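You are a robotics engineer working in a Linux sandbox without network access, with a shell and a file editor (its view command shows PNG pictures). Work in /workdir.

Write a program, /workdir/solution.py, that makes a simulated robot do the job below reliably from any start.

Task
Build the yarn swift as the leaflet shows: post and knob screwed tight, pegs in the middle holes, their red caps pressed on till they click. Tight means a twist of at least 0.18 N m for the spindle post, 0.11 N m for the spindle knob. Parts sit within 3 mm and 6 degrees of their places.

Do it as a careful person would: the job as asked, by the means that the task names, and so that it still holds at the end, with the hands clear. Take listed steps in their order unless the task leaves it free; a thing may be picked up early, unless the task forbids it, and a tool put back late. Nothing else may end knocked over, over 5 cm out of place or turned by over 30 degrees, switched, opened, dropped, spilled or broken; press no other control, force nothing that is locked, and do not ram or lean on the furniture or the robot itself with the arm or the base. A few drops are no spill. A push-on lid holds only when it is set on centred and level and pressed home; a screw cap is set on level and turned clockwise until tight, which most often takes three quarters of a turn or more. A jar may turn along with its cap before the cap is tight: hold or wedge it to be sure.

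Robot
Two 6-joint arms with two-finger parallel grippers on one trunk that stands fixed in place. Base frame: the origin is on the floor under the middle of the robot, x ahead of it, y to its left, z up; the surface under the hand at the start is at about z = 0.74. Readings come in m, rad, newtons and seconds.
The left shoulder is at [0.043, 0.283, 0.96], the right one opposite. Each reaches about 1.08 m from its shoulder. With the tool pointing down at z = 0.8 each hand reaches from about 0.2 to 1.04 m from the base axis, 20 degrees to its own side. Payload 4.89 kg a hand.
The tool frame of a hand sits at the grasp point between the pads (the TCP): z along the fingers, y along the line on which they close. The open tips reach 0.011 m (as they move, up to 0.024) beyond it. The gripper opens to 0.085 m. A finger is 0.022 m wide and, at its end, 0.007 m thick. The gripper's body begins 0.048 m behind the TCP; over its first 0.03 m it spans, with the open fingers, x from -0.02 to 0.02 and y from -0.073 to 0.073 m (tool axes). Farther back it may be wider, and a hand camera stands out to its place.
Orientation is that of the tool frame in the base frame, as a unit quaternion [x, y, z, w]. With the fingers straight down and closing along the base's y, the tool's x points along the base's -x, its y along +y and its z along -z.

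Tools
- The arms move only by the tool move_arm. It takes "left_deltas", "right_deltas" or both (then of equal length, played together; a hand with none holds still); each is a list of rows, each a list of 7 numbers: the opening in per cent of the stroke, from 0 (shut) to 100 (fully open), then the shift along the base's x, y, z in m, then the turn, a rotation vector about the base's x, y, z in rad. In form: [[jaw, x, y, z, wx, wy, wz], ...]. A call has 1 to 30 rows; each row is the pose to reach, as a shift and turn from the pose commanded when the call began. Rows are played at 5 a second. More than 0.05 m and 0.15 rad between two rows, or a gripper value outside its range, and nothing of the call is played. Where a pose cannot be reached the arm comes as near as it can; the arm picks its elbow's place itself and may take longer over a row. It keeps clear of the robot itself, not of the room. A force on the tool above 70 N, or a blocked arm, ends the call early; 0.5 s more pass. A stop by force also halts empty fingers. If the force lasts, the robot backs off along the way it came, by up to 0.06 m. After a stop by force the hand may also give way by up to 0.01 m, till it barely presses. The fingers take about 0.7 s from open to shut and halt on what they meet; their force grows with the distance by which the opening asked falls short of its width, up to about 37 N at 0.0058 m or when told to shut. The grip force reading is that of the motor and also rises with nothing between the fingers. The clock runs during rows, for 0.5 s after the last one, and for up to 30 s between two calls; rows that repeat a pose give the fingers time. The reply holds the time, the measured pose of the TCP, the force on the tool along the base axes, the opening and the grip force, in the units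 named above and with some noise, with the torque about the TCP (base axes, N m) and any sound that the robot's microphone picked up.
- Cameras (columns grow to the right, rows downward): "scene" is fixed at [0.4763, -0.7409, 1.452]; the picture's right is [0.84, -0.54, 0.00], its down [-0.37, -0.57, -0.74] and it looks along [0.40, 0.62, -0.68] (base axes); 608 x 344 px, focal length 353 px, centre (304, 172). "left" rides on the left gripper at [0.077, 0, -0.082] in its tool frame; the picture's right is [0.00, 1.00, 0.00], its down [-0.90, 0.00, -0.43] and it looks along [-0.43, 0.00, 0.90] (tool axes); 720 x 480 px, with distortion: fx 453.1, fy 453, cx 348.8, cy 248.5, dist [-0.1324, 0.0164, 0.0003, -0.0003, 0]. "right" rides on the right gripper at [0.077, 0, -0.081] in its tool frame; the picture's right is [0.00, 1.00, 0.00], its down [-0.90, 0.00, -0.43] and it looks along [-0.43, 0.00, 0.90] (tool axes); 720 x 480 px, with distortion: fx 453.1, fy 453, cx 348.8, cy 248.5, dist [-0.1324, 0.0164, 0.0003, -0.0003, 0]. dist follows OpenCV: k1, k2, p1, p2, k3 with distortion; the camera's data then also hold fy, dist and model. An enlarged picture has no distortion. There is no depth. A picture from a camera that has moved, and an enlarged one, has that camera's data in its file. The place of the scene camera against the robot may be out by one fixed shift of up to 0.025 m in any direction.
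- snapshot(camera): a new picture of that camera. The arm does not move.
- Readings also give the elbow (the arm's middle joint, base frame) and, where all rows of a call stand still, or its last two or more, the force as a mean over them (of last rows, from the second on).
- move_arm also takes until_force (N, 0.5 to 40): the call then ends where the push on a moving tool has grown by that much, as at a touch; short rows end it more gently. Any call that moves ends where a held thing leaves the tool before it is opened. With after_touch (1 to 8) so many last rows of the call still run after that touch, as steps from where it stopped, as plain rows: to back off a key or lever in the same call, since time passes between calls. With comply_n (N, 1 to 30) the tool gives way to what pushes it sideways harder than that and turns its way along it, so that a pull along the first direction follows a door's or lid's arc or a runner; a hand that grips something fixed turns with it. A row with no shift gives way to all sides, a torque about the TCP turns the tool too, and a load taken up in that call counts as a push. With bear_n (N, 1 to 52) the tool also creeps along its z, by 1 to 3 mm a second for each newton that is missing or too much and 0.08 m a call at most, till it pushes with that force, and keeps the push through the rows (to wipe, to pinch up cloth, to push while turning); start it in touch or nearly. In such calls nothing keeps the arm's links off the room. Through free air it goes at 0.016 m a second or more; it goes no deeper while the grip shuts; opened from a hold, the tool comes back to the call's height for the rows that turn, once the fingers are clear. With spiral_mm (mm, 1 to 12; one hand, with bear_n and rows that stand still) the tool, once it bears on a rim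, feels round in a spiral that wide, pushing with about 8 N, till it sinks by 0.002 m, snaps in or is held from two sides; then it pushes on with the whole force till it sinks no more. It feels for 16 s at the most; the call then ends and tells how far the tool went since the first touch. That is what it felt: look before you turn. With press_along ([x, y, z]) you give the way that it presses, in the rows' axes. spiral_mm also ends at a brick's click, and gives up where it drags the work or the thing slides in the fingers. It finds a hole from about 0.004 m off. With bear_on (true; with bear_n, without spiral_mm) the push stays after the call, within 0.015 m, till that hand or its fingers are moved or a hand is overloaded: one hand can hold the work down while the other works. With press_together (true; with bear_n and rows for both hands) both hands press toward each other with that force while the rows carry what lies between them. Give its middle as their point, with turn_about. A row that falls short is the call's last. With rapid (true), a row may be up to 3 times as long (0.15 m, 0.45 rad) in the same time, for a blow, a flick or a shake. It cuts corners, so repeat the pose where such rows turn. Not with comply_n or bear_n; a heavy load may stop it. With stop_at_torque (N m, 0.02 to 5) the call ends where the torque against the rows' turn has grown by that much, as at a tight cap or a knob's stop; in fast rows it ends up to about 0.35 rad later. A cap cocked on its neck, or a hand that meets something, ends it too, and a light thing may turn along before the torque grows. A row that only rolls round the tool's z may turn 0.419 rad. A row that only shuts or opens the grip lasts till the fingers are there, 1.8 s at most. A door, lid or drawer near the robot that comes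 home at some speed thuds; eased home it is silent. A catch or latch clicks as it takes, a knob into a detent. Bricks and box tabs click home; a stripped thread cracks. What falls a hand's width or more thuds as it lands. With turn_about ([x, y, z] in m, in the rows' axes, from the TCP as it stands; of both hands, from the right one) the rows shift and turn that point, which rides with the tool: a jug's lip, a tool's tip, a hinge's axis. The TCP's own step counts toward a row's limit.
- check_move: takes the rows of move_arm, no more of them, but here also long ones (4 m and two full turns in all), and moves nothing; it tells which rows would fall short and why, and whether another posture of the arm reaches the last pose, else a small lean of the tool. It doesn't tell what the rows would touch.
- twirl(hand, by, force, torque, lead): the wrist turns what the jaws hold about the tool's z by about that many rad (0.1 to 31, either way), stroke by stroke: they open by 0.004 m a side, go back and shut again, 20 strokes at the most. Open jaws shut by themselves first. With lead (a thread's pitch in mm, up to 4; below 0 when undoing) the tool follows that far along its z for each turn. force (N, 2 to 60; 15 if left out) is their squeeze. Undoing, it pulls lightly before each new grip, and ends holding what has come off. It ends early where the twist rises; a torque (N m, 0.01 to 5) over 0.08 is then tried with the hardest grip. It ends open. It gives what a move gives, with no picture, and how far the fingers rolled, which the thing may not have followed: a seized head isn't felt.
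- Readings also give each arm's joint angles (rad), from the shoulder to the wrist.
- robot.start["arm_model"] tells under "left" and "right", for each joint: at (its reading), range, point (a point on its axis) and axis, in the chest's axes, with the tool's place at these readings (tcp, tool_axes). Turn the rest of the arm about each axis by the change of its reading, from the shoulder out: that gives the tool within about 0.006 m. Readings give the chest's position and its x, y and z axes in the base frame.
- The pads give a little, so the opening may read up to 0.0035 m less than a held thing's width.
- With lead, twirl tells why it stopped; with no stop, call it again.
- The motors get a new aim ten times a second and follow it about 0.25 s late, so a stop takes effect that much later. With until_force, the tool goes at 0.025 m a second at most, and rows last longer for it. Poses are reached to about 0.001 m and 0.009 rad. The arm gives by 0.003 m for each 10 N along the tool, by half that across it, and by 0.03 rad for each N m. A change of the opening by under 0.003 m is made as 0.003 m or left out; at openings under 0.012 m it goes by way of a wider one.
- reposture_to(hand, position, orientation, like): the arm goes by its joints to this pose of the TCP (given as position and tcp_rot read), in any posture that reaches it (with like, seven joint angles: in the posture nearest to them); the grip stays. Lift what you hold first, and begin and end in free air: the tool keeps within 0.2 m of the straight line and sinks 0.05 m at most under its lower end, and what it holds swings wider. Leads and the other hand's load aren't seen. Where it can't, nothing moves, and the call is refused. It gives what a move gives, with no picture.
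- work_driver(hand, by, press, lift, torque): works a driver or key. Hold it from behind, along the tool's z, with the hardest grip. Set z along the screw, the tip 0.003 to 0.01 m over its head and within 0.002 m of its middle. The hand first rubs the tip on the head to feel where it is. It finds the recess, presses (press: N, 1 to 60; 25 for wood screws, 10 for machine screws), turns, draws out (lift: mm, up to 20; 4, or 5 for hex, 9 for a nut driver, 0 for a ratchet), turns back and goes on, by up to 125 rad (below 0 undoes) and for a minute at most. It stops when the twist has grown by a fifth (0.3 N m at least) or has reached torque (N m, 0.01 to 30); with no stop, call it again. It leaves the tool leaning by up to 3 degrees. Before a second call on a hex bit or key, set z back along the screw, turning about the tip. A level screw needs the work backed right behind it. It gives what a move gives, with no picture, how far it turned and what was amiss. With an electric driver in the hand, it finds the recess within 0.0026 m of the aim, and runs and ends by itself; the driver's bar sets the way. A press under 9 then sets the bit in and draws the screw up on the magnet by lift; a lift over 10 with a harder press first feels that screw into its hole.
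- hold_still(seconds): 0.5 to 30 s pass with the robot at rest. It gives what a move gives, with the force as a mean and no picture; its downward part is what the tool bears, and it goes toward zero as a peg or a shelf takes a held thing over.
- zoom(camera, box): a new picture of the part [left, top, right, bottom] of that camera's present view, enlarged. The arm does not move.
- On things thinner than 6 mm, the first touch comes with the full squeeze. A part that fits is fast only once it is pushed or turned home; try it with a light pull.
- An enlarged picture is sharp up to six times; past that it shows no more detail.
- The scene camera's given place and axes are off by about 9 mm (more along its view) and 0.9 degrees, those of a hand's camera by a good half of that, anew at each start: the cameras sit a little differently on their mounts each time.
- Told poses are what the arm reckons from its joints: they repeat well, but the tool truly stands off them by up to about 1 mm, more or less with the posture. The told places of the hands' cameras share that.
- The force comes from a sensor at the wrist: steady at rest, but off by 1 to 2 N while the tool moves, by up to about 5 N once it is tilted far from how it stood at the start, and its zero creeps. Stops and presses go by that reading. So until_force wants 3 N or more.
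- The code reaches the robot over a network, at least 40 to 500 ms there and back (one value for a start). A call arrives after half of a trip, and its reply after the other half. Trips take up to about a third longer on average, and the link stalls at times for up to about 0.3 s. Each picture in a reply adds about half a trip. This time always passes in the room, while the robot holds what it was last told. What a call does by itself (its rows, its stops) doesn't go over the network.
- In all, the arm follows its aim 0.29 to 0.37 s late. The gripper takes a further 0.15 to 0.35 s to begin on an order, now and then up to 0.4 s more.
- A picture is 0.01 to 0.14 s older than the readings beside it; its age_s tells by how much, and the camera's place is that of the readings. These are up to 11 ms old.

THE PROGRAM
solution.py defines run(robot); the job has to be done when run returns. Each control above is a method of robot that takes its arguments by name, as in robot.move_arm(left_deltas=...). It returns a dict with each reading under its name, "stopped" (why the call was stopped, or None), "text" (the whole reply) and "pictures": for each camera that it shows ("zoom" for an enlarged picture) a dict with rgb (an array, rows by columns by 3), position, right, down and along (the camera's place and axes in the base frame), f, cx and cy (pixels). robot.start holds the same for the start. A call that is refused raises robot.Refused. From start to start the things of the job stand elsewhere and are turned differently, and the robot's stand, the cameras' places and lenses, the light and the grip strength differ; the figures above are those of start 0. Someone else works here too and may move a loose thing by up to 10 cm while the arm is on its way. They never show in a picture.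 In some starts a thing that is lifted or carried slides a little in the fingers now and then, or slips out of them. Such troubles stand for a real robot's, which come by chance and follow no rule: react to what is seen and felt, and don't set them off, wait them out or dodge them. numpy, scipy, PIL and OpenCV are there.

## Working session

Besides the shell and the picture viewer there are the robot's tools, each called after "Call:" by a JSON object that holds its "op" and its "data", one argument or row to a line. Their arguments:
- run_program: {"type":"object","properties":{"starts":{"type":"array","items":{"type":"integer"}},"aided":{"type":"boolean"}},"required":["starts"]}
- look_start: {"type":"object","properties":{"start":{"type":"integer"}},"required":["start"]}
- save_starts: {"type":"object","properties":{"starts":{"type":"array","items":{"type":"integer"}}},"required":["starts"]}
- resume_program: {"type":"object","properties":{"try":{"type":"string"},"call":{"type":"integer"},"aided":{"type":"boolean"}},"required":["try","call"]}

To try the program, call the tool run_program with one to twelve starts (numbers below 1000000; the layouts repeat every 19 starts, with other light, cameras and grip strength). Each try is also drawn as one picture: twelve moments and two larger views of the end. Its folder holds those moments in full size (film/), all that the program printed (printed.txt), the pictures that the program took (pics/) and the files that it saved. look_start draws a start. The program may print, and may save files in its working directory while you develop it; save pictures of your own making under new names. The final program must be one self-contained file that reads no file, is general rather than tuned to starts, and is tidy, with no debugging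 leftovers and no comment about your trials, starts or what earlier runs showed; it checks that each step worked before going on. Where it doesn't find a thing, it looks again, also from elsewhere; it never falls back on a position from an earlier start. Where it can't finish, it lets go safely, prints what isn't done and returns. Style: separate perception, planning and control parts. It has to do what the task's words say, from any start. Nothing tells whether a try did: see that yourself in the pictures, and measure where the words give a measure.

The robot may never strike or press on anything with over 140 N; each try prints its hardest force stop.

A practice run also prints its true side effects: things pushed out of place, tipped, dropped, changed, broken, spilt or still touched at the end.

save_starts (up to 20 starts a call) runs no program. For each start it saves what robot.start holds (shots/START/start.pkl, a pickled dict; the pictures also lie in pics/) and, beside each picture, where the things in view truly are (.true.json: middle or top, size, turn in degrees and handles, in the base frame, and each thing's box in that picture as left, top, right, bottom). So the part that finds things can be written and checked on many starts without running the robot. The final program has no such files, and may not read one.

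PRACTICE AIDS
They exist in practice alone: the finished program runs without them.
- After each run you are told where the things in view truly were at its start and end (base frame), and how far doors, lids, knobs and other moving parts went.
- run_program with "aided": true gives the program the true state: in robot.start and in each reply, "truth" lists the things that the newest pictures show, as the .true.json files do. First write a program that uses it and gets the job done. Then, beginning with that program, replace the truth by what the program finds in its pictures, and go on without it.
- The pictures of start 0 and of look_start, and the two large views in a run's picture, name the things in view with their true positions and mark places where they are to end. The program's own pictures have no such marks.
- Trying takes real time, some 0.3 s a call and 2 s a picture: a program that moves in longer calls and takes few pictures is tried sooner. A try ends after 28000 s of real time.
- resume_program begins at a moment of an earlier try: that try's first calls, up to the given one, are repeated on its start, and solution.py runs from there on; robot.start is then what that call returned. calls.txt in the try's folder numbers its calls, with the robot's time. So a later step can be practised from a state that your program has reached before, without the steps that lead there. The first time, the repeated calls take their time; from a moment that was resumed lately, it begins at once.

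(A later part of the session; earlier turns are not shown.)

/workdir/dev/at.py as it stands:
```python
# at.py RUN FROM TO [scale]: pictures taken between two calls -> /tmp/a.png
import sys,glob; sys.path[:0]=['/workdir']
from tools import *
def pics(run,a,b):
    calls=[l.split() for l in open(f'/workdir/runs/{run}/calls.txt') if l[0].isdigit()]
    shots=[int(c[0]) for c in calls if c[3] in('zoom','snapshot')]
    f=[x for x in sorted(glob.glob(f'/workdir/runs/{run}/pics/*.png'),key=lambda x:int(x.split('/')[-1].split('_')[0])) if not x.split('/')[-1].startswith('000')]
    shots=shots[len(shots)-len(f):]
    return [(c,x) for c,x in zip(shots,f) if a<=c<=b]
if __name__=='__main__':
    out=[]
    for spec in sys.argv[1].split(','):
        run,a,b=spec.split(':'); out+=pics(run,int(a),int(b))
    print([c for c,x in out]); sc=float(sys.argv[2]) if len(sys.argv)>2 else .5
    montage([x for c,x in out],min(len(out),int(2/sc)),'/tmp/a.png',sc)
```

```bash
cd /workdir && sed -n 336,350p runs/059_start12/calls.txt | cut -c1-260; python3 dev/at.py 059_start12:338:347 1 | tail -3; cat src/d_control.py
```

```text
336 759.1 s snapshot
337 761.5 s move_arm
338 761.6 s snapshot
339 795.5 s move_arm
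340 800.3 s move_arm
341 800.4 s zoom
342 801.7 s move_arm
343 804.9 s move_arm
344 806.9 s move_arm
345 808.7 s move_arm
346 810.5 s move_arm
347 815.3 s move_arm
348 820.0 s move_arm
349 821.8 s move_arm
350 821.8 s snapshot
[338, 341]


# ======================================================================================
# Control
# ======================================================================================

ROLL_RANGE = 2.8
THREAD_PITCH = 1 * MM
SQUEEZE = 8 * MM


class Link:
    """The way to the robot; it keeps what the microphone picks up."""

    def __init__(self, robot):
        self.robot, self.sounds = robot, ""

    def call(self, control, **arguments):
        try:
            reply = getattr(self.robot, control)(**arguments)
        except self.robot.Refused as refusal:
            raise Trouble(f"a call was refused: {refusal}") from refusal
        self.sounds += reply.get("heard") or ""
        return reply

    def check_quiet(self):
        if "thud" in self.sounds:
            raise Trouble("something fell")


class Hand:
    """One arm with its gripper and camera."""

    def __init__(self, link, side):
        self.link, self.side, self.arm = link, side, Arm(side)
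        self.mount = np.zeros(6)
        self.load, self.grasp = None, None
        self.in_free_air = True
        self.read(link.robot.start)
        self.opening = min(self.width, JAW_STROKE)
        self.forget_aim()
        self.first_picture, self.first_tool = link.robot.start["pictures"][side], self.tool

    # Readings

    def read(self, reply):
        self.tool = pose(reply[self.side + "_position"], Rotation.from_quat(reply[self.side + "_tcp_rot"]).as_matrix())
        self.force = np.array(reply[self.side + "_contact_force"])
        self.torque = np.array(reply[self.side + "_wrist_torque"])
        self.width = reply[self.side + "_width"]
        if self.load is not None:
            self.load.frame = self.tool @ inverse(self.grasp.tool)

    def forget_aim(self):
        """Rows count from the commanded pose; where a call has moved that, take the measured one."""
        self.aim, self.aim_readings = self.tool.copy(), 1

    def check_aim(self, allowed):
        error = change_between(self.aim, self.tool)
        if np.linalg.norm(error[:3]) > allowed or np.linalg.norm(error[3:]) > 10 * allowed:
            self.forget_aim()

    def refine_aim(self):
        """After a move through free air the measured pose tells a little more of the commanded one."""
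        self.check_aim(3 * MM)
        self.aim_readings = min(self.aim_readings + 1, 10)
        self.aim = changed(self.aim, change_between(self.aim, self.tool) / self.aim_readings)

    @property
    def posture(self):
        posture = self.arm.posture(self.tool, 0.6)
        if posture is None:
            raise Trouble(f"the {self.side} arm is in an unknown posture")
        return posture

    @property
    def pads(self):
        """The point between the pads, near their tips."""
        return to_world(self.tool, (0, 0, finger_reach(self.width) - 0.01))

    def carried(self):
        """Spheres for the gripper and its load, in the tool frame."""
        spheres = [hand_spheres(round(self.width, 3))]
        if self.load is not None:
            spheres.append(placed_spheres(self.load.kind, inverse(self.grasp.tool)))
        return np.vstack(spheres)

    # Pictures

    def view_of(self, picture):
        return View(picture, self.mount, [solid.placed(self.tool) for solid in finger_solids(self.width)])

    def snapshot(self):
        return self.view_of(self.link.call("snapshot", camera=self.side)["pictures"][self.side])

    def close_up(self, point, radius):
        """An enlarged picture of a ball about a point."""
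        lens = View(self.first_picture, self.mount)
        local = to_world(self.first_tool, to_local(self.tool, point))
        half = np.clip(radius * lens.pixels_per_metre(local), lens.size[1] / 12, lens.size[1] / 2 - 1)
        half = half * lens.size / lens.size[1]
        middle = np.clip(lens.project(local), half, lens.size - half)
        corners = np.rint(np.concatenate([middle - half, middle + half])).astype(int).tolist()
        return self.view_of(self.link.call("zoom", camera=self.side, box=corners)["pictures"]["zoom"])

    def views_of(self, part):
        """Close pictures of a part; a long one is taken end by end."""
        solids = SHAPES[part.kind].solids
        heights = [solid.frame[2, 3] + side * solid.half[2] for solid in solids for side in (-1, 1)]
        low, high = min(heights), max(heights)
        if high - low > 0.06:
            return [self.close_up(to_world(part.frame, (0, 0, z)), 0.028) for z in (low + 0.015, high - 0.01)]
        views = [self.close_up(to_world(part.frame, (0, 0, (low + high) / 2)), 0.033)]
        return views + [self.snapshot()] if part.kind in BARS else views

    # Moves

    def play(self, tools, **options):
        """Move through tool poses in one call; tell why it stopped early, if it did."""
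        return self.arrive(self.link.call("move_arm", **self.rows(tools), **options), tools, "bear_n" in options)

    def rows(self, tools):
        jaw = float(np.clip(100 * self.opening / JAW_STROKE, 0, 100))
        return {self.side + "_deltas": [[jaw, *change_between(self.aim, tool).tolist()] for tool in tools]}

    def arrive(self, reply, tools, crept=False):
        """Take in how a move through tool poses has ended."""
        self.read(reply)
        if reply["stopped"] and "on the row's line" in reply["stopped"]:
            line, gone = change_between(self.aim, tools[-1]), (self.tool - self.aim)[:3, 3]
            self.aim = changed(self.aim, line * (gone @ line[:3]) / (line[:3] @ line[:3] + 1e-12))
            self.check_aim(5 * MM)
        elif reply["stopped"] or crept:
            self.forget_aim()
        else:
            self.aim = tools[-1].copy()
        if self.load is not None and self.width < self.grasp.width - 5 * MM:
            part, self.load = self.load, None
            part.state = "lost"
            raise Trouble(f"the {part.kind} left the {self.side} hand")
        return reply["stopped"]

    def follow(self, stops):
        """Go through postures in free air, starting and ending gently."""
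        self.in_free_air = True
        self.check_aim(5 * MM)
        step, angle = (0.02, 0.08) if self.load is not None else (0.036, 0.125)
        way = stops[:1] + [posture for a, b in zip(stops, stops[1:]) for posture in self.arm.sweep(a, b, step, angle)]
        way = [(way[0] + way[1]) / 2, *way[1:-1], (way[-2] + way[-1]) / 2, way[-1], way[-1]]
        for first in range(0, len(way), 20):
            if stopped := self.play([self.arm.tool(posture) for posture in way[first:first + 20]]):
                raise Trouble(f"the {self.side} arm was stopped: {stopped}")
        self.refine_aim()

    def slide(self, goal, step=0.012, **options):
        """Go to a pose in a straight line; tell why the move stopped early, if it did."""
        self.in_free_air = False
        step = max(step, np.linalg.norm(goal[:3, 3] - self.aim[:3, 3]) / 28)
        return self.play(line_between(self.aim, goal, step)[1:] + [goal], **options)

    def rise(self, height=HOVER, step=0.012):
        """Go up by a height, or by as much of it as the arm reaches."""
        tools = [hover_over(self.arm, self.aim, height * share) for share in (1, 0.75, 0.5, 0.25)]
        self.slide(next((tool for tool in tools if self.arm.posture(tool, 0.1) is not None), self.aim), step)

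    def back_off(self):
        """Leave the work straight upward."""
        if not self.in_free_air:
            self.rise(step=3 * MM)
            self.in_free_air = True

    def withdraw(self, opening):
        """Open the fingers and draw them back along themselves."""
        self.set_jaws(opening)
        self.slide(drawn_back(self.aim), 6 * MM)
        self.in_free_air = True

    def line_up(self, goal, height, along):
        """Hold the load over a pose, most truly along one direction; give the pose to aim at for that.

        The arm only goes to the points of a grid; slight tilts of the load put it on different ones.
        """
        tried, offset = [], np.zeros(2)
        for tilts in itertools.product((0, 0.007, -0.007), repeat=2):
            aim = changed(goal, np.array([*offset, 0, *tilts, 0]))
            self.slide(shifted(aim @ self.grasp.tool, UP * height))
            stray = (self.load.frame - goal)[:3, 3]
            tried.append((np.hypot(stray @ along, 0.3 * stray @ np.cross(UP, along)), aim))
            note("  line up", stray @ along * 1000, stray @ np.cross(UP, along) * 1000)
            if tried[-1][0] < 0.2 * MM:
                break
            offset = offset - stray[:2] / (len(tried) + 1)
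        return min(tried, key=lambda trial: trial[0])[1]

    def lower(self, goal, start, end):
        """Bring the load down from one height over a pose to another, or till it touches; tell the height reached."""
        self.slide(shifted(goal @ self.grasp.tool, UP * start))
        self.slide(shifted(goal @ self.grasp.tool, UP * end), 2 * MM, until_force=4)
        note(" lowered", (self.load.frame - goal)[:3, 3] * 1000, self.force, self.torque)
        return self.load.frame[2, 3] - goal[2, 3]

    def feel_for_hole(self, goal):
        """Circle with a light push till the load sinks; tell its height over a pose."""
        self.play([self.aim] * 5, bear_n=8, spiral_mm=3, press_along=[0.0, 0.0, -1.0])
        note(" SPIRAL", (self.load.frame - goal)[:3, 3] * 1000, self.force, self.torque)
        return self.load.frame[2, 3] - goal[2, 3]

    # The grip

    def set_jaws(self, opening):
        self.opening = opening
        self.play([self.aim] * 2)

    def grip(self, width):
        """Shut the fingers hard; tell whether they found this width."""
        self.set_jaws(width - SQUEEZE)
        return -2.8 * MM < self.width - width < 2 * MM

    def take_on(self, part, grasp):
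        """Count a gripped part as the load; the pads have drawn it to their middle and set it square."""
        pads = to_local(self.tool, self.pads)
        change = inverse(self.tool) @ grasp.at(part.frame)
        rotation = turn((0, 1, 0), np.arctan2(change[0, 2], change[2, 2]))
        between_pads = pose(to_world(change, pads) * (1, 0, 1) - rotation @ pads, rotation)
        self.load, self.grasp = part, grasp
        part.origin, part.state = part.frame, "held"
        self.hold_at(self.tool @ between_pads @ inverse(grasp.tool))

    def hold_at(self, frame):
        self.load.frame, self.grasp = frame, replace(self.grasp, tool=inverse(frame) @ self.tool)

    def let_go(self, frame):
        """Leave the load at a pose and open the fingers."""
        part, self.load = self.load, None
        part.settle(frame)
        self.set_jaws(self.grasp.width + RELEASE_PLAY)

    # Screwing

    def roll_to(self, roll, step, **options):
        """Turn about the tool's own axis; tell why the turn stopped early, if it did."""
        angle = roll - self.posture[5]
        angles = np.linspace(0, angle, min(int(abs(angle) / step) + 2, 30))[1:]
        return self.play([self.aim @ upright(0, 0, 0, a) for a in (*angles, angle)], **options)

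    def regrip(self, point, roll):
        """Open, turn the wrist to a roll and shut again with the tool at a point; tell the idle wrist's twist."""
        self.set_jaws(self.grasp.width + 0.01)
        self.slide(shifted(self.aim, UP * 8 * MM))
        self.forget_aim()
        self.roll_to(roll, 0.4)
        self.refine_aim()
        self.slide(pose(point, self.aim[:3, :3]))
        idle = self.torque[2]
        if not self.grip(self.grasp.width):
            raise Trouble("what is being screwed has left the fingers")
        return idle

    def tighten(self, twist, idle):
        """Push down and turn on in small steps until a twist is felt twice; tell the second greatest one."""
        felt = [0.0, 0.0]
        self.slide(shifted(self.aim, -UP * 6 * MM), 2 * MM)
        while len(felt) < 22 and sorted(felt)[-2] < twist and max(felt) < 1.4 * twist:
            self.play([self.aim @ upright(0, 0, 0, 0.04)] * 3)
            felt.append(self.torque[2] - idle)
            note(" tighten", self.posture[5], felt[-1], self.force, self.tool[2, 3] * 1000)
        self.slide(shifted(self.aim, UP * 5 * MM), 2 * MM)
        return max(sorted(felt)[-2], max(felt) / 1.4)

    def screw(self, run, twist):
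        """Screw down what the fingers hold, by about a run, until it resists with more than a twist.

        The push during each stroke pins the work to the table.
        """
        start, travel = self.tool[:3, 3], 0.0
        while travel < run + 3 * MM:
            roll = self.posture[5]
            resists = self.roll_to(ROLL_RANGE, 0.2, bear_n=8, stop_at_torque=0.08)
            travel += (self.posture[5] - roll) / (2 * np.pi) * THREAD_PITCH
            note(" stroke", bool(resists), travel * 1000, (self.tool[:3, 3] - start) * 1000, self.force, self.torque)
            if resists:
                if self.tighten(1.4 * twist, self.regrip(start - UP * travel, -1.0)) > 1.2 * twist:
                    return
                travel += 0.13 * THREAD_PITCH
            self.regrip(start - UP * travel, -ROLL_RANGE)
        raise Trouble("the thread does not come tight")


def slide_together(hands, goals, step):
    """Take hands to their goals in straight lines, in step with each other."""
    changes = [change_between(hand.aim, goal) for hand, goal in zip(hands, goals)]
    count = min(int(max(np.linalg.norm(change[:3]) for change in changes) / step) + 1, 28)
    shares = [*np.arange(1, count + 1) / count, 1.0]
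    ways = [[changed(hand.aim, change * share) for share in shares] for hand, change in zip(hands, changes)]
    rows = {name: deltas for hand, way in zip(hands, ways) for name, deltas in hand.rows(way).items()}
    reply = hands[0].link.call("move_arm", **rows)
    for hand, way in zip(hands, ways):
        hand.in_free_air = False
        hand.arrive(reply, way)


def press_till_snaps(hands, tops, count, most):
    """Push down from the poses of first touch until so many snaps are heard or a force is reached, then ease off.

    Tells how many snaps were heard.
    """
    def go_to(height, step):
        slide_together(hands, [shifted(top, UP * height) for top in tops], step)

    go_to(4 * MM, 4 * MM)
    link, idle = hands[0].link, [hand.force[2] for hand in hands]
    earlier = link.sounds.count("snap")
    for height in np.arange(1, -30, -1.5) * MM:
        go_to(height, 2 * MM)
        force = max(hand.force[2] - zero for hand, zero in zip(hands, idle))
        sunk = max(top[2, 3] - hand.tool[2, 3] for hand, top in zip(hands, tops))
        note(" press", height * 1000, np.array([[hand.force[2] - zero, (hand.tool - top)[2, 3] * 1000] for hand, zero, top in zip(hands, idle, tops)]).ravel())
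        if link.sounds.count("snap") >= earlier + count or force > most or sunk > 0.018:
            break
    go_to(8 * MM, 1.5 * MM)
    return link.sounds.count("snap") - earlier
```

View /tmp/a.png

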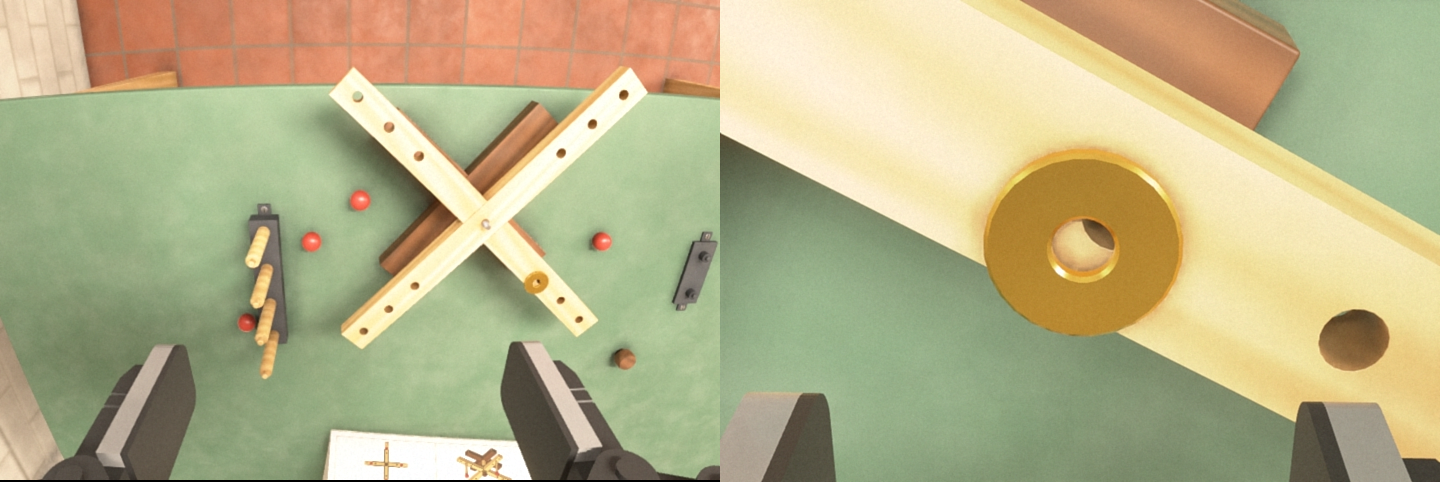

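```bash
cd /workdir && grep -A1 "touched" runs/05[5-9]_start*/log.txt | grep -v "^--" | cut -c1-150 | head -120
```

```text
runs/058_start1/log.txt:279  touched -2.16 [ 0.5 -0.2  0.8]
runs/058_start1/log.txt-280  closed 27.7 [ 1.6 -0.2  3. ]
runs/058_start10/log.txt:261  touched -2.843 [0.  0.1 1.6]
runs/058_start10/log.txt-262  closed 28.1 [-0.4 -0.3  4.1]
runs/058_start17/log.txt:281  touched -2.62 [0.4 0.  1.1]
runs/058_start17/log.txt-282   STOPPED stopped in row 2 (left hand): the held thing left the tool; the commanded pose is now the measured one
runs/058_start17/log.txt:310  touched -2.443 [0.5 0.  1.7]
runs/058_start17/log.txt-311  closed 27.4 [0.7 0.5 4.2]
runs/058_start2/log.txt:384  touched -2.233 [0.6 0.2 0.4]
runs/058_start2/log.txt-385   STOPPED stopped in row 2 (right hand): the held thing left the tool; the commanded pose is now the measured one
runs/058_start2/log.txt:412  touched -2.164 [1.  0.3 0.8]
runs/058_start2/log.txt-413   STOPPED stopped in row 2 (right hand): the held thing left the tool; the commanded pose is now the measured one
runs/058_start2/log.txt:440  touched -2.064 [0.8 0.3 0.5]
runs/058_start2/log.txt-442 TROUBLE the washer could not be gripped
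runs/058_start2/log.txt:469  touched -2.533 [1.  0.3 0.3]
runs/058_start2/log.txt-470   STOPPED stopped in row 2 (right hand): the held thing left the tool; the commanded pose is now the measured one
runs/058_start2/log.txt:497  touched -2.333 [0.2 0.5 0.3]
runs/058_start2/log.txt-498  closed 26.9 [-0.6  0.7  3.4]
runs/059_start0/log.txt:349  touched -5.543 [0.1 0.6 0.2]
runs/059_start0/log.txt-351 TROUBLE the washer could not be gripped
runs/059_start0/log.txt:375  touched -6.143 [-0.7  0.5  1.2]
runs/059_start0/log.txt-376   STOPPED stopped in row 2 (right hand): the held thing left the tool; the commanded pose is now the measured one
runs/059_start0/log.txt:403  touched -5.343 [0.2 0.2 0.3]
runs/059_start0/log.txt-405 TROUBLE the washer could not be gripped
runs/059_start0/log.txt:433  touched -5.043 [0.4 0.  0.4]
runs/059_start0/log.txt-435 TROUBLE the washer could not be gripped
runs/059_start0/log.txt:459  touched -5.743 [-0.1  0.6  0.9]
runs/059_start0/log.txt-461 TROUBLE the washer could not be gripped
runs/059_start0/log.txt:489  touched -5.243 [0.2 0.1 0.1]
runs/059_start0/log.txt-491 TROUBLE the washer could not be gripped
runs/059_start0/log.txt:515  touched -5.643 [-0.4  0.7  1.2]
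runs/059_start0/log.txt-517 TROUBLE the washer could not be gripped
runs/059_start0/log.txt:545  touched -5.643 [-0.2  0.   0. ]
runs/059_start0/log.txt-547 TROUBLE the washer could not be gripped
runs/059_start0/log.txt:573  touched -5.943 [ 0.2  0.1 -0.1]
runs/059_start0/log.txt-575 TROUBLE the washer could not be gripped
runs/059_start0/log.txt:601  touched -5.643 [ 0.3 -0.2  1.8]
runs/059_start0/log.txt-603 TROUBLE the washer could not be gripped
runs/059_start12/log.txt:344  touched -5.843 [0.3 0.1 1.7]
runs/059_start12/log.txt-346 TROUBLE the washer could not be gripped
runs/059_start12/log.txt:371  touched -5.743 [-0.2  0.2  1.3]
runs/059_start12/log.txt-373 TROUBLE the washer could not be gripped
runs/059_start12/log.txt:398  touched -6.043 [ 0.1 -0.2  1. ]
runs/059_start12/log.txt-400 TROUBLE the washer could not be gripped
runs/059_start12/log.txt:425  touched -5.543 [0.8 0.1 1.3]
runs/059_start12/log.txt-427 TROUBLE the washer could not be gripped
runs/059_start12/log.txt:452  touched -5.943 [0.6 0.3 0.4]
runs/059_start12/log.txt-454 TROUBLE the washer could not be gripped
runs/059_start12/log.txt:480  touched -5.443 [-0.3  0.5  0.7]
runs/059_start12/log.txt-482 TROUBLE the washer could not be gripped
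runs/059_start12/log.txt:508  touched -5.743 [0.3 0.9 1.3]
runs/059_start12/log.txt-510 TROUBLE the washer could not be gripped
runs/059_start12/log.txt:535  touched -5.543 [-0.6  0.1  0.8]
runs/059_start12/log.txt-537 TROUBLE the washer could not be gripped
runs/059_start12/log.txt:563  touched -5.643 [0.8 0.5 0.9]
runs/059_start12/log.txt-565 TROUBLE the washer could not be gripped
runs/059_start12/log.txt:592  touched -5.643 [0.1 0.  1.9]
runs/059_start12/log.txt-593  closed 27.1 [-0.2  0.1  1.7]
runs/059_start15/log.txt:442  touched -2.943 [ 0.3 -0.5 -0.2]
runs/059_start15/log.txt-443  closed 27.5 [-0.9 -0.6  4. ]
runs/059_start2/log.txt:271  touched -2.343 [-0.1  0.3  0.6]
runs/059_start2/log.txt-272  closed 27.7 [-0.2  0.2  3.8]
runs/059_start3/log.txt:246  touched -2.643 [-0.1  0.2  1. ]
runs/059_start3/log.txt-247  closed 27.6 [-1.3  0.1  5.2]
runs/059_start4/log.txt:345  touched -6.243 [-0.1  0.1 -0.3]
runs/059_start4/log.txt-347 TROUBLE the washer could not be gripped
runs/059_start4/log.txt:373  touched -6.143 [-0.4  0.3 -0.7]
runs/059_start4/log.txt-375 TROUBLE the washer could not be gripped
runs/059_start4/log.txt:401  touched -6.143 [-0.5  0.3 -0.3]
runs/059_start4/log.txt-402   STOPPED stopped in row 2 (left hand): the held thing left the tool; the commanded pose is now the measured one
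runs/059_start4/log.txt:429  touched -5.543 [-0.3  0.8 -0.2]
runs/059_start4/log.txt-431 TROUBLE the washer could not be gripped
runs/059_start4/log.txt:457  touched -5.543 [-0.7  0.8 -0.4]
runs/059_start4/log.txt-458  closed 27.3 [-0.7  0.6 -0.4]
runs/059_start9/log.txt:265  touched -2.543 [0.1 0.4 1.4]
runs/059_start9/log.txt-266  closed 28.0 [-0.9  1.   4.7]
```

```bash
cd /workdir && grep -n "PICK\|TROUBLE\|INJECT\|survey lost\|found?" runs/059_start16/log.txt | awk -F: '$1>370' | cut -c1-170 | awk '!/found\?/ || NR%25==0' | head -90; echo; grep -n "PICK\|TROUBLE\|INJECT\|survey lost" runs/059_start14/log.txt | awk -F: '$1>330' | cut -c1-170
```

```text
372:641 PICK peg seat right 0.0 0.478 [ 0.9  -0.39  0.76] [-0.12  1.02  0.86  0.    0.   -0.12]
377:651 INJECT peg 0.55
380:653 TROUBLE the peg left the right hand
480:675  found? peg [ 0.76 -0.12  0.75] [-1.  0.  0.] 0.0 54
580:675  found? peg [ 0.8  -0.25  0.76] [0. 0. 1.] 0.127 496
680:675  found? peg [ 1.1  -0.11  0.76] [0. 0. 1.] 0.121 381
681:675 survey lost ['peg', 'peg', 'peg', 'peg']
783:697  found? peg [ 1.12 -0.31  0.75] [-1.  0.  0.] 0.133 1043
883:697  found? peg [ 1.1  -0.13  0.75] [-1.  0.  0.] 0.138 955
936:697 survey lost ['peg', 'peg']
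938:697 PICK lower arm seat right 2.22 2.416 [ 0.73 -0.1   0.81] [ 0.51  0.87  1.1   0.    0.   -1.31]
945:706 PICK cap by right 0.0 0.199 [ 0.81 -0.27  0.74] [0.02 0.89 1.28 0.   0.   0.02]
953:719 PICK knob seat right 0.0 0.044 [ 0.73 -0.1   0.84] [ 0.27  0.71  1.32  0.    0.   -0.08]
997:746  found? peg [ 0.68 -0.13  0.75] [-1.  0.  0.] 0.0 78
1082:746 survey lost ['peg']
1103:768  found? peg [0.77 0.05 0.75] [-1.  0.  0.] 0.289 246
1164:768 survey lost ['peg']
1166:768 PICK peg by right 1.6 2.869 [ 0.74 -0.17  0.75] [ 0.23  0.9   1.21 -0.22 -0.2  -0.73]
1174:784 PICK peg by right 0.0 0.555 [ 0.73 -0.22  0.75] [ 0.12  0.85  1.35 -0.   -0.   -0.45]
1182:800 PICK knob seat left 0.0 0.034 [ 0.7  -0.04  0.84] [-0.45  0.81  1.13  0.    0.   -0.01]
1219:830  found? peg [ 0.71 -0.2   0.77] [-0.91  0.01 -0.41] 0.262 225
1268:830 survey lost ['peg']
1325:852  found? peg [ 0.77 -0.09  0.75] [-1.  0.  0.] 0.429 170
1350:852 survey lost ['peg']
1352:852 PICK peg by right 0.0 0.553 [ 0.79 -0.3   0.75] [-0.02  0.74  1.57  0.   -0.   -0.02]
1360:868 PICK peg by right 0.0 0.387 [ 0.78 -0.57  0.75] [-0.25  0.77  1.88  0.53 -0.29  0.45]
1368:885 PICK peg seat right 0.0 0.199 [ 0.75 -0.39  0.76] [-0.15  0.67  1.52  0.    0.    0.12]
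1393:916 PICK peg by right 0.0 0.615 [ 0.74 -0.24  0.75] [0.06 0.86 1.33 0.   0.   0.06]
1401:933 PICK peg by right 0.0 0.431 [ 0.78 -0.23  0.75] [-0.19  0.84  1.46 -0.13  0.59  1.34]
1409:950 PICK peg seat right 0.0 0.304 [ 0.91 -0.39  0.76] [-0.12  1.02  0.86  0.    0.    0.4 ]
1434:979 PICK knob seat right 0.0 0.042 [ 0.73 -0.1   0.84] [ 0.26  0.71  1.31  0.    0.   -0.07]
1491:1006  found? peg [ 0.67 -0.12  0.75] [-1.  0.  0.] 0.0 30
1520:1006 survey lost ['peg']
1597:1028  found? peg [ 0.69 -0.08  0.75] [-1.  0.  0.] 0.0 36
1602:1028 survey lost ['peg']
1604:1028 TROUBLE a peg is missing
1687:1046 survey lost ['peg']
1708:1068  found? peg [ 0.75 -0.01  0.75] [-1.  0.  0.] 0.33 224
1769:1068 survey lost ['peg']
1771:1068 TROUBLE a peg is missing
1813:1086  found? peg [ 0.7  -0.02  0.75] [-1.  0.  0.] 0.0 137
1854:1086 survey lost ['peg']
1919:1108  found? peg [ 0.68 -0.14  0.75] [-1.  0.  0.] 0.356 118
1936:1108 survey lost ['peg']
1938:1108 TROUBLE a peg is missing
2021:1126 survey lost ['peg']
2103:1148 survey lost ['peg']
2105:1148 TROUBLE a peg is missing

337:590 PICK peg seat right 0.0 0.19 [ 0.85 -0.33  0.76] [-0.06  0.9   1.1   0.    0.   -0.06]
342:599 INJECT peg 0.4
344:601 TROUBLE the peg left the right hand
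427:622 survey lost ['peg']
509:644 survey lost ['peg']
511:644 PICK peg seat right 0.0 0.198 [ 0.8  -0.33  0.76] [-0.06  0.78  1.32  0.    0.   -0.06]
549:692 PICK peg seat right 0.0 0.449 [ 0.9  -0.33  0.76] [-0.06  1.03  0.84  0.    0.   -0.06]
570:724 PICK knob seat right 0.0 0.033 [ 0.73 -0.1   0.84] [ 0.27  0.71  1.31  0.    0.   -0.  ]
656:751 survey lost ['peg']
738:773 survey lost ['peg']
740:773 TROUBLE a peg is missing
823:791 survey lost ['peg']
903:813 survey lost ['peg']
905:813 TROUBLE a peg is missing
988:831 survey lost ['peg']
1070:853 survey lost ['peg']
1072:853 TROUBLE a peg is missing
1155:871 survey lost ['peg']
1235:893 survey lost ['peg']
1237:893 TROUBLE a peg is missing
```

```bash
cd /workdir && sed -n 400,794p src/b_perception.py
```

```text
    flat = resting_poses(kind, x, y, yaw)[:4 if kind in BARS else 2 if kind == "peg" else None if kind == "post" else 1]
    if kind in BARS:
        leaning = [resting(kind, x, y, yaw, side * pitch, roll * np.pi / 2)
                   for side in (-1, 1) for pitch in (0.07, 0.14, 0.22, 0.32) for roll in range(4)]
        leaning += [resting(kind, x, y, yaw, roll=roll) for roll in (0.3, 0.6, -0.3, -0.6)]
    else:
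        pitches, reach = LEANING[kind]
        count = {"peg": 2, "post": 36}.get(kind, 18) if kind == "peg" or ledges(x, y, reach, obstacles) else 0
        leaning = [resting(kind, x, y, yaw + i * 2 * np.pi / count, pitch) for i in range(count) for pitch in pitches]
    heights = ledges(x, y, BARS[kind][0] / 2 if kind in BARS else 0.03 if kind == "peg" else 0.015, obstacles)
    return leaning + [shifted(frame, UP * height) for frame in flat for height in heights]


def fit_resting(views, kind, x, y, yaw, obstacles, ground=TABLE_Z):
    """Fit a part near a place to pictures from several sides, trying less usual poses while it fits poorly.

    A cap is too round to tell its attitude from afar.
    """
    def best_of(guesses, reach, spread):
        best = fit_likeliest(views, alone(kind), guesses, LEVEL, reach, spread, obstacles)
        has_room = kind in BARS or clearance(placed_spheres(kind, best.frame), obstacles) > -6 * MM
        return best if has_room else replace(best, support=0.0)

    poses = resting_poses(kind, x, y, yaw, ground)
    fit = best_of(poses[:1], 0.012, ON_TABLE)
    for guesses, spread, enough, gain in ((poses[1:], ON_TABLE, 0.5 if kind == "cap" else 0.75, 0.03),
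                                          (propped_poses(kind, x, y, yaw, obstacles), PROPPED, 0.6, 0.13)):
        if guesses and fit.support < enough:
            other = best_of(guesses, 0.018 if kind in BARS else 0.012, spread)
            note("  other pose", kind, fit.support, fit.count, other.support, other.count, other.frame[:3, 3], other.frame[2, :3])
            fit = other if other.beats(fit, gain) else fit
    note(" found?", kind, fit.frame[:3, 3], fit.frame[2, :3], fit.support, fit.count)
    return fit


def find_bars(top, views, kinds, obstacles):
    """Find those of a pair of bars that are named in kinds: a dict of their poses."""
    if not kinds:
        return {}
    frames = []
    for _ in kinds:
        score, x, y, yaw = top.best_place(MATERIALS[kinds[0]], *BARS[kinds[0]][:2])
        if score > 0.3:
            fit = fit_shape(views, alone(kinds[0]), upright(x, y, yaw=yaw), ON_TABLE, obstacles, reach=8 * MM)
            frames.append(fit.frame)
            top.erase(Part(kinds[0], fit.frame).solids(), 7 * MM)
    frames.sort(key=lambda frame: -notch_evidence(views, kinds[0], frame, obstacles))
    if len(frames) < len(kinds):
        return {}
    return {kind: fit_resting(views, kind, *frame[:2, 3], yaw_of(frame), obstacles).frame
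            for kind, frame in zip(kinds, frames)}


def find_rack(views, obstacles):
    """The pose of the peg rack, or None."""
    top = TopView(views, obstacles)
    score, x, y, yaw = top.best_place([GREY], *RACK_SIZE[:2])
    if score < 0.15:
        return None
    members = alone("rack") + [(SHAPES["peg"], seat) for seat in rack_seats(np.eye(4))]
    spread = (0.02, 0.01, 0, 0, 0, 0.1)
    return fit_shape(views, members, upright(x, y, yaw=yaw), spread, obstacles, search=0.025, reach=5 * MM).frame


PALE = [LIGHT_WOOD, WHITE, GREY, OTHER]
MATERIALS = {"lower base": [DARK_WOOD], "upper base": [DARK_WOOD], "lower arm": PALE[:2], "upper arm": PALE[:2],
             "cap": [RED], "washer": [BRASS], "knob": [DARK_WOOD], "spacer": [WHITE], "peg": PALE, "post": PALE,
             "rack": [GREY], "holder": [GREY]}
# The length and width of the patch by which a small part shows from above; no width stands for a disc.
PATCHES = {"cap": (0.024, None), "washer": (0.028, None), "knob": (0.031, None), "spacer": (0.036, None),
           "peg": (0.085, 0.016), "post": (0.036, None)}
# The patches to look for at each height: of what lies on the table, of what lies on a bar, of a standing peg.
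SEARCH_PLANES = {0.016: PATCHES, 0.03: PATCHES, 0.06: {"peg": (0.018, None)}}


def find_small(top, views, kind, patch, obstacles, least_support):
    """The pose of one more small part of this kind, or None; a peg needs more proof, as bars can pass for one."""
    for _ in range(3):
        score, x, y, yaw = top.best_place(MATERIALS[kind], *patch)
        if score < 0.2:
            break
        note(" small", kind, score)
        fit = fit_resting(views, kind, x, y, yaw, obstacles)
        if fit.support > least_support + 0.1 * (kind == "peg") and fit.count > (200 if kind == "peg" else 30):
            top.erase(Part(kind, fit.frame).solids(), 7 * MM)
            return fit.frame
        top.erase([cylinder(0.015, 0, 0.01).placed(upright(x, y))], 6 * MM)
    return None


# --------------------------------------------------------------------------------------
# Keeping the scene up to date
# --------------------------------------------------------------------------------------

def find_fixtures(scene, views, washers):
    """Enter the table, the leaflet, the washers on their holder and the pegs in their rack."""
    scene.table_edge, scene.leaflet = find_table_edge(views), find_leaflet(views)
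    scene.holder_seats = washers
    for part, frame in zip(scene.all_of("washer"), washers):
        part.settle(frame)
    scene.one("holder").settle(upright(*(washers[0] + washers[1])[:2, 3] / 2), "fixed")
    rack = scene.one("rack")
    rack.settle(find_rack(views, scene.solids()), "fixed")
    for part, frame in zip(scene.all_of("peg"), [] if rack.frame is None else rack_seats(rack.frame)):
        part.settle(frame)


def shows(scene, views, kind, frame, without):
    """Fit a part near a pose; give the pose found, or None where the pictures speak against it."""
    fit = fit_shape(views, alone(kind), frame, ON_TABLE, scene.solids(without))
    note("  check", kind, (fit.frame - frame)[:3, 3] * 1000, fit.support, fit.count)
    if fit.count < 20:
        return frame
    return fit.frame if fit.support > 0.4 else None


def colour_share(views, kind, frame, obstacles):
    """How much of a part at a pose has its colour in the pictures."""
    body = max(SHAPES[kind].solids, key=lambda solid: solid.half.prod())
    points = to_world(frame @ body.frame, [body.half * (0.6 * heading(angle) + 0.4 * UP) for angle in range(6)])
    labels = [view.materials()[y, x] for view in views
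              for x, y in np.rint(view.project(points[view.sees(points, obstacles)])).astype(int)]
    return np.isin(labels, MATERIALS[kind]).sum() / max(len(labels), 1)


def surely_shows(scene, views, kind, frame):
    """Tell whether both the colour and the edges in the pictures put a part at a pose."""
    solids = scene.solids()
    return (colour_share(views, kind, frame, solids) > 0.5
            and fit_shape(views, alone(kind), frame, ON_TABLE, solids).support > 0.45)


def unknown_things(scene, views, height):
    """The top view at a height over the table, without the colours of what is known there."""
    top = TopView(views, scene.solids(), TABLE_Z + height)
    top.erase([scene.leaflet] if scene.leaflet else [], 0.035)
    for part in scene.parts:
        if part.state not in ("lost", "held"):
            top.erase(part.solids(), 5 * MM, MATERIALS[part.kind] + [GREY, OTHER])
    return top


def find_on_table(scene, views):
    """Look for lost parts at several heights over the table; a poor fit counts only where no good one is found."""
    for least_support, (height, patches) in itertools.product((0.55, 0.4), SEARCH_PLANES.items()):
        if not scene.in_state("lost"):
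            return
        top, known = unknown_things(scene, views, height), scene.solids()
        for kinds in (list(BARS)[:2], list(BARS)[2:]):
            lost = [kind for kind in kinds if scene.one(kind).state == "lost" and patches is PATCHES]
            for kind, frame in find_bars(top, views, lost, known).items():
                scene.one(kind).settle(frame)
        for kind, patch in patches.items():
            for part in scene.all_of(kind):
                if part.state == "lost":
                    part.settle(find_small(top, views, kind, patch, known, least_support))


def find_on_arms(scene, views, kind):
    """The pose of a part that has come to rest on the swift's arms and stands out by its colour, or None."""
    solids, arms = scene.solids(), [seat.part for seat in scene.built(True) if seat.kind in BARS]
    spots = [arm.frame @ pose((along, across, ARM_HEIGHT)) for arm in arms if LIGHT_WOOD not in MATERIALS[kind]
             for along in np.arange(-0.195, 0.2, 0.01) for across in (-8 * MM, 0, 8 * MM)]
    free = [spot for spot in spots if clearance(placed_spheres(kind, spot), solids) > -3 * MM]
    if not free:
        return None
    x, y, z = max(free, key=lambda spot: colour_share(views, kind, spot, solids))[:3, 3]
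    frame = fit_resting(views, kind, x, y, 0.0, solids, z).frame
    return frame if surely_shows(scene, views, kind, frame) else None


def find_lost(scene, views):
    """Look for lost parts in their rack or on their holder, all over the table, in their seats and on the arms."""
    for part in scene.in_state("lost"):
        for frame in scene.stores(part.kind):
            if part.state == "lost" and surely_shows(scene, views, part.kind, frame):
                part.settle(frame)
    find_on_table(scene, views)
    for part in scene.in_state("lost") if scene.built(False) else ():
        for seat in scene.open_seats():
            if (part.state == "lost" and seat.kind == part.kind and seat.part is None
                    and surely_shows(scene, views, part.kind, scene.place_of(seat))):
                scene.fill(seat, part)
        if part.state == "lost":
            part.settle(find_on_arms(scene, views, part.kind))


def members_of(seats):
    return [(SHAPES[seat.kind], seat.place) for seat in seats]


def fit_cross(views, seats, frame, spread, obstacles):
    """Fit the swift's foot or its arms near a pose; where that fits poorly, try all other turns too."""
    fit = fit_shape(views, members_of(seats), frame, spread, obstacles, reach=4 * MM)
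    if fit.support > 0.7 or fit.count < 100:
        return fit
    period = np.pi if len(seats) == 1 else np.pi / 2
    guesses = [frame @ upright(0, 0, 0, yaw) for yaw in np.arange(-period / 2, period / 2, 0.04)]
    scores = [search_shift(views, members_of(seats[:2]), guess, obstacles, LEVEL, 4 * MM, 5)[1] for guess in guesses]
    turned = fit_shape(views, members_of(seats), guesses[np.argmax(scores)], spread, obstacles, reach=6 * MM)
    return turned if turned.support > fit.support + 0.03 else fit


def refit_swift(scene, views, load=()):
    """Follow turns and small shifts of the swift's foot and arms; tell whether the pictures agree with it."""
    agrees = True
    for turns in (False, True):
        seats = scene.built(turns)
        if not seats:
            scene.move_swift(scene.base, scene.base)
            continue
        frame = scene.rotor if turns else scene.base
        others = scene.solids([seat.part for seat in seats]) + list(load)
        fit = fit_cross(views, seats, frame, (MM, MM, 0, 0, 0, 0.1) if turns else ON_TABLE, others)
        note("swift", turns, (fit.frame - frame)[:3, 3] * 1000, wrap(yaw_of(fit.frame) - yaw_of(frame)), fit.support, fit.count)
        if fit.support < 0.4 or fit.count < 100:
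            agrees &= fit.count < 100
        elif turns:
            scene.move_swift(scene.base, fit.frame)
        else:
            scene.move_swift(fit.frame, shifted(scene.rotor, (fit.frame - frame)[:3, 3]))
    return agrees


def find_swift(scene, views):
    """Find the swift again after it was shoved."""
    seats = scene.built(False)
    if len(seats) == 1:
        scene.vacate(seats[0])
        return
    others = scene.solids(scene.in_state("built"))
    _, x, y, yaw = TopView(views, others).best_place([DARK_WOOD], BASE_LENGTH, BASE_WIDTH)
    guesses = [scene.base, upright(x, y, yaw=yaw_of(scene.base) + wrap(yaw - yaw_of(scene.base), np.pi / 2))]
    base = fit_likeliest(views, members_of(seats[:2]), guesses, LEVEL, 0.015, ON_TABLE, others).frame
    scene.move_swift(base, base @ inverse(scene.base) @ scene.rotor)
    refit_swift(scene, views)


def update_scene(scene, views):
    """Bring the scene up to date from wide pictures of the whole table."""
    if scene.built(False) and not refit_swift(scene, views):
        find_swift(scene, views)
    on_axis = [seat for seat in scene.seats if seat.part is not None and seat.kind not in ("peg", "cap")]
    on_arms = [seat for seat in scene.seats if seat.part is not None and seat.kind in ("peg", "cap")]
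    for seat in on_arms or on_axis[-1:]:
        if shows(scene, views, seat.kind, seat.part.frame, [seat.part]) is None:
            scene.vacate(seat)
    for part in scene.in_state("loose"):
        frame = shows(scene, views, part.kind, part.frame, [part])
        if frame is None or flat_distance(frame, part.frame) > 2 * MM:
            part.settle(frame)
    find_lost(scene, views)


def locate_part(scene, views, part):
    """The pose of a part from close by, or None where it is not there; a loose one may prove to be toppled."""
    others = scene.solids([part])
    fit = fit_shape(views, alone(part.kind), part.frame, ON_TABLE, others, search=6 * MM, reach=2 * MM)
    note("inspect", part.kind, (fit.frame - part.frame)[:3, 3] * 1000, fit.support, fit.count)
    if part.state == "loose" and fit.support < (0.9 if part.kind == "cap" else 0.75 if part.kind in BARS else 0.6):
        axis = long_axis(part.kind, part.frame)
        x, y, _ = to_world(part.frame, body_middle(part.kind))
        guesses = resting_poses(part.kind, x, y, np.arctan2(axis[1], axis[0]), part.ground())
        guesses += [shifted(fit.frame, axis * step) for step in np.arange(-7, 8) * 0.015 if part.kind in BARS]
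        other = fit_likeliest(views, alone(part.kind), guesses, LEVEL, 8 * MM, ON_TABLE, others)
        note("  or", other.frame[2, :3], other.support, other.count)
        fit = other if other.support > 0.6 and other.beats(fit, 0.08) else fit
    return fit.frame if fit.support > 0.45 else None


def locate_load(views, part, tool, pads, obstacles=()):
    """The pose of a held part, which may have slid down or swung between the pads; None where it is not seen.

    One picture tells little of a small part's distance, so that is left alone while the part sits firm;
    of the tilt of a cap or of the knob it tells nothing.
    """
    axes, long = tool[:3, :3], part.kind in BARS or part.kind in ("peg", "post")
    spread = (2 * MM, MM, 0, 0, 0.005 * long, 0.01)
    firm = fit_shape(views, alone(part.kind), part.frame, spread, obstacles, axes, reach=2 * MM)
    note("in hand", part.kind, change_between(part.frame, firm.frame) @ np.kron(np.eye(2), axes) * 1000, firm.support, firm.count)
    aside = abs(to_local(tool, firm.frame[:3, 3])[0] - to_local(tool, part.frame[:3, 3])[0])
    if firm.support > (0.9 if long else 0.7) and aside < 1.3 * MM:
        return firm.frame
    swinging = part.kind not in ("cap", "knob")
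    swings = np.arange(-0.6, 0.61, 0.05) if part.kind in BARS else np.arange(-0.2, 0.21, 0.1) * swinging
    guesses = [pose(pads, turn(axes[:, 1], swing)) @ shifted(part.frame, -pads - 5 * MM * UP) for swing in swings]
    directions = np.array([UP, axes[:, 0] * (0.3 if long else 0.05)])
    spread = ((2 if long else 0.4) * MM, MM, 5 * MM, 0, 0.1 * swinging, 0.01)
    slid = fit_likeliest(views, alone(part.kind), guesses, directions, 0.01, spread, obstacles, axes)
    note("   slid?", change_between(part.frame, slid.frame) @ np.kron(np.eye(2), axes) * 1000, slid.support, slid.count)
    risen = to_world(slid.frame, to_local(part.frame, pads))[2] - pads[2] > 1.5 * MM
    best = slid if slid.support > firm.support + (0.25 if risen else 0.08 if long else -0.03) else firm
    note("   SLID" if best is slid else "   firm")
    return best.frame if best.support > 0.5 else None


def mouth_of(scene, seat):
    """The point at which a part first meets the swift."""
    return scene.place_of(seat)[:3, 3] + UP * (0 if seat.kind == "peg" else seat.entry - 5 * MM)


def arm_of(scene, seat):
    """The swift's arm under the seat of a peg or a cap."""
    return scene.one("lower arm" if abs(seat.place[1, 3]) < 0.01 else "upper arm")


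def hole_under(scene, seat):
    """The mouth of the arm's hole under the seat of a peg or a cap."""
    return np.append(scene.place_of(seat)[:2, 3], arm_of(scene, seat).frame[2, 3] + ARM_HEIGHT)


def steady_arm(scene, view, seat, goal, load):
    """The pose of the arm under a seat, or None where that seat has moved away from under a goal."""
    arm, offset = arm_of(scene, seat), (goal - scene.place_of(seat))[:3, 3]
    spread = (0.7 * MM, 0.7 * MM, 0.3 * MM, 0.003, 0.01, 0.02)
    fit = fit_shape([view], alone(arm.kind), shifted(arm.frame, offset), spread, scene.solids([arm]) + load,
                    arm.frame[:3, :3], reach=1.5 * MM)
    place = fit.frame @ inverse(arm.frame) @ scene.place_of(seat)
    note("  hole", (place - goal)[:3, 3] * 1000, fit.support, fit.count)
    allowed = 1.5 * MM if seat.kind == "peg" else 3 * MM
    return fit.frame if fit.support > 0.7 and flat_distance(place, goal) < allowed else None


def dip_of_hole(scene, view, seat, frame, load):
    """How far the hole under a seat has sunk since its arm had a pose; the arm can only rock about the hub."""
    arm = arm_of(scene, seat)
    hole = to_local(arm.frame, hole_under(scene, seat))
    guesses = [frame @ pose(rotation=turn((0, 1, 0), np.sign(hole[0]) * pitch)) for pitch in (0, 0.015, 0.03)]
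    fit = max((fit_shape([view], alone(arm.kind), guess, (0.1 * MM, 0.1 * MM, 0.1 * MM, 0.002, 0.02, 0.01),
                         scene.solids([arm]) + load, frame[:3, :3], reach=1.5 * MM) for guess in guesses),
              key=lambda fit: fit.support)
    note("  DIP", seat.kind, (to_world(frame, hole) - to_world(fit.frame, hole)) * 1000, fit.support, fit.count)
    return to_world(frame, hole)[2] - to_world(fit.frame, hole)[2]


def locate_seat(scene, view, seat, load):
    """The pose that a part has to take, from a close picture of what it goes onto; None where that has gone."""
    place, spread = scene.place_of(seat), (2 * MM, 2 * MM, 0, 0, 0, 0)
    if seat.kind in ("upper base", "post"):
        target = scene.one("lower base")
    elif seat.kind == "peg":
        target = arm_of(scene, seat)
        spread = (2 * MM, 2 * MM, MM, 0, 0, 0.01)
    elif seat.kind == "cap":
        target = min(scene.all_of("peg"), key=lambda peg: flat_distance(peg.frame, place))
        spread = (3 * MM, 3 * MM, MM, 0.02, 0.02, 0)
    else:
        target = scene.one("post")
    members = [(STUD if seat.kind == "post" else SHAPES[target.kind], inverse(place) @ target.frame)]
    fit = fit_shape([view], members, place, spread, scene.solids([target]) + load, search=3 * MM, reach=1.5 * MM)
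    note("seat", seat.kind, (fit.frame - place)[:3, 3] * 1000, fit.support, fit.count)
    if fit.count < 15 and seat.kind not in ("peg", "cap"):
        return place
    return pose(fit.frame[:3, 3], place[:3, :3]) if fit.support > 0.4 else None


# --------------------------------------------------------------------------------------
# Calibrating a hand's camera
# --------------------------------------------------------------------------------------

def calibrate(views, washers, mount):
    """Find how a camera truly sits on its hand, from several views of the two washers.

    Gives the mount, the washers' poses and the share of their edges that agree with both.
    """
    values = np.concatenate([mount, *[frame[:3, 3] for frame in washers]])
    expected = np.concatenate([np.zeros(6), values[6:]])
    spread = np.array([6 * MM] * 3 + [0.01] * 3 + [0.02, 0.02, 0.001] * 2)
    support = 0.0
    for search, tolerance in ((28 * MM, 0.5 * MM), (8 * MM, 0.3 * MM), (3 * MM, 0.2 * MM), (MM, 0.1 * MM)):
        matches, count = [], 1
        pair = [(SHAPES["washer"], pose(position)) for position in values[6:].reshape(2, 3)]
        for view, i in itertools.product(views, (0, 1)):
            view.mount_on(values)
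            frame = search_shift([view], pair, np.eye(4), (), LEVEL, search)[0] @ pair[i][1]
            fit = fit_shape([view], alone("washer"), frame, (0.02, 0.02, 0.01, 0, 0, 0), search=search / 5)
            points, pixels, normals = visible_edges(view, alone("washer"), fit.frame, ())
            count += len(points)
            if fit.support > 0.4 and len(points) > 30:
                scale = view.pixels_per_metre(to_world(fit.frame, points))
                offsets, found = match_edges(view, pixels, normals, np.maximum(0.7 * MM * scale, 2.0))
                edges = pixels + normals * offsets[:, None]
                matches.append((view, i, points[found], edges[found], normals[found], scale[found]))

        def errors(values):
            rows = []
            for view, i, points, edges, normals, scale in matches:
                view.mount_on(values)
                pixels = view.project(points + values[6 + 3 * i:9 + 3 * i])
                rows.append(((edges - pixels) * normals).sum(1) / scale / tolerance)
            return np.concatenate(rows + [(values - expected) / spread])

        values = least_squares(errors, values, loss="soft_l1", x_scale=spread).x
        support = float((np.abs(errors(values)[:-12]) * tolerance < 0.5 * MM).sum() / count)
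    return values[:6], [pose(values[6:9]), pose(values[9:12])], support
```

```bash
cd /workdir && python3 dev/at.py 059_start14:610:623 0.66 | tail -3
```

```text
[610, 612, 616, 618, 620, 622]
```

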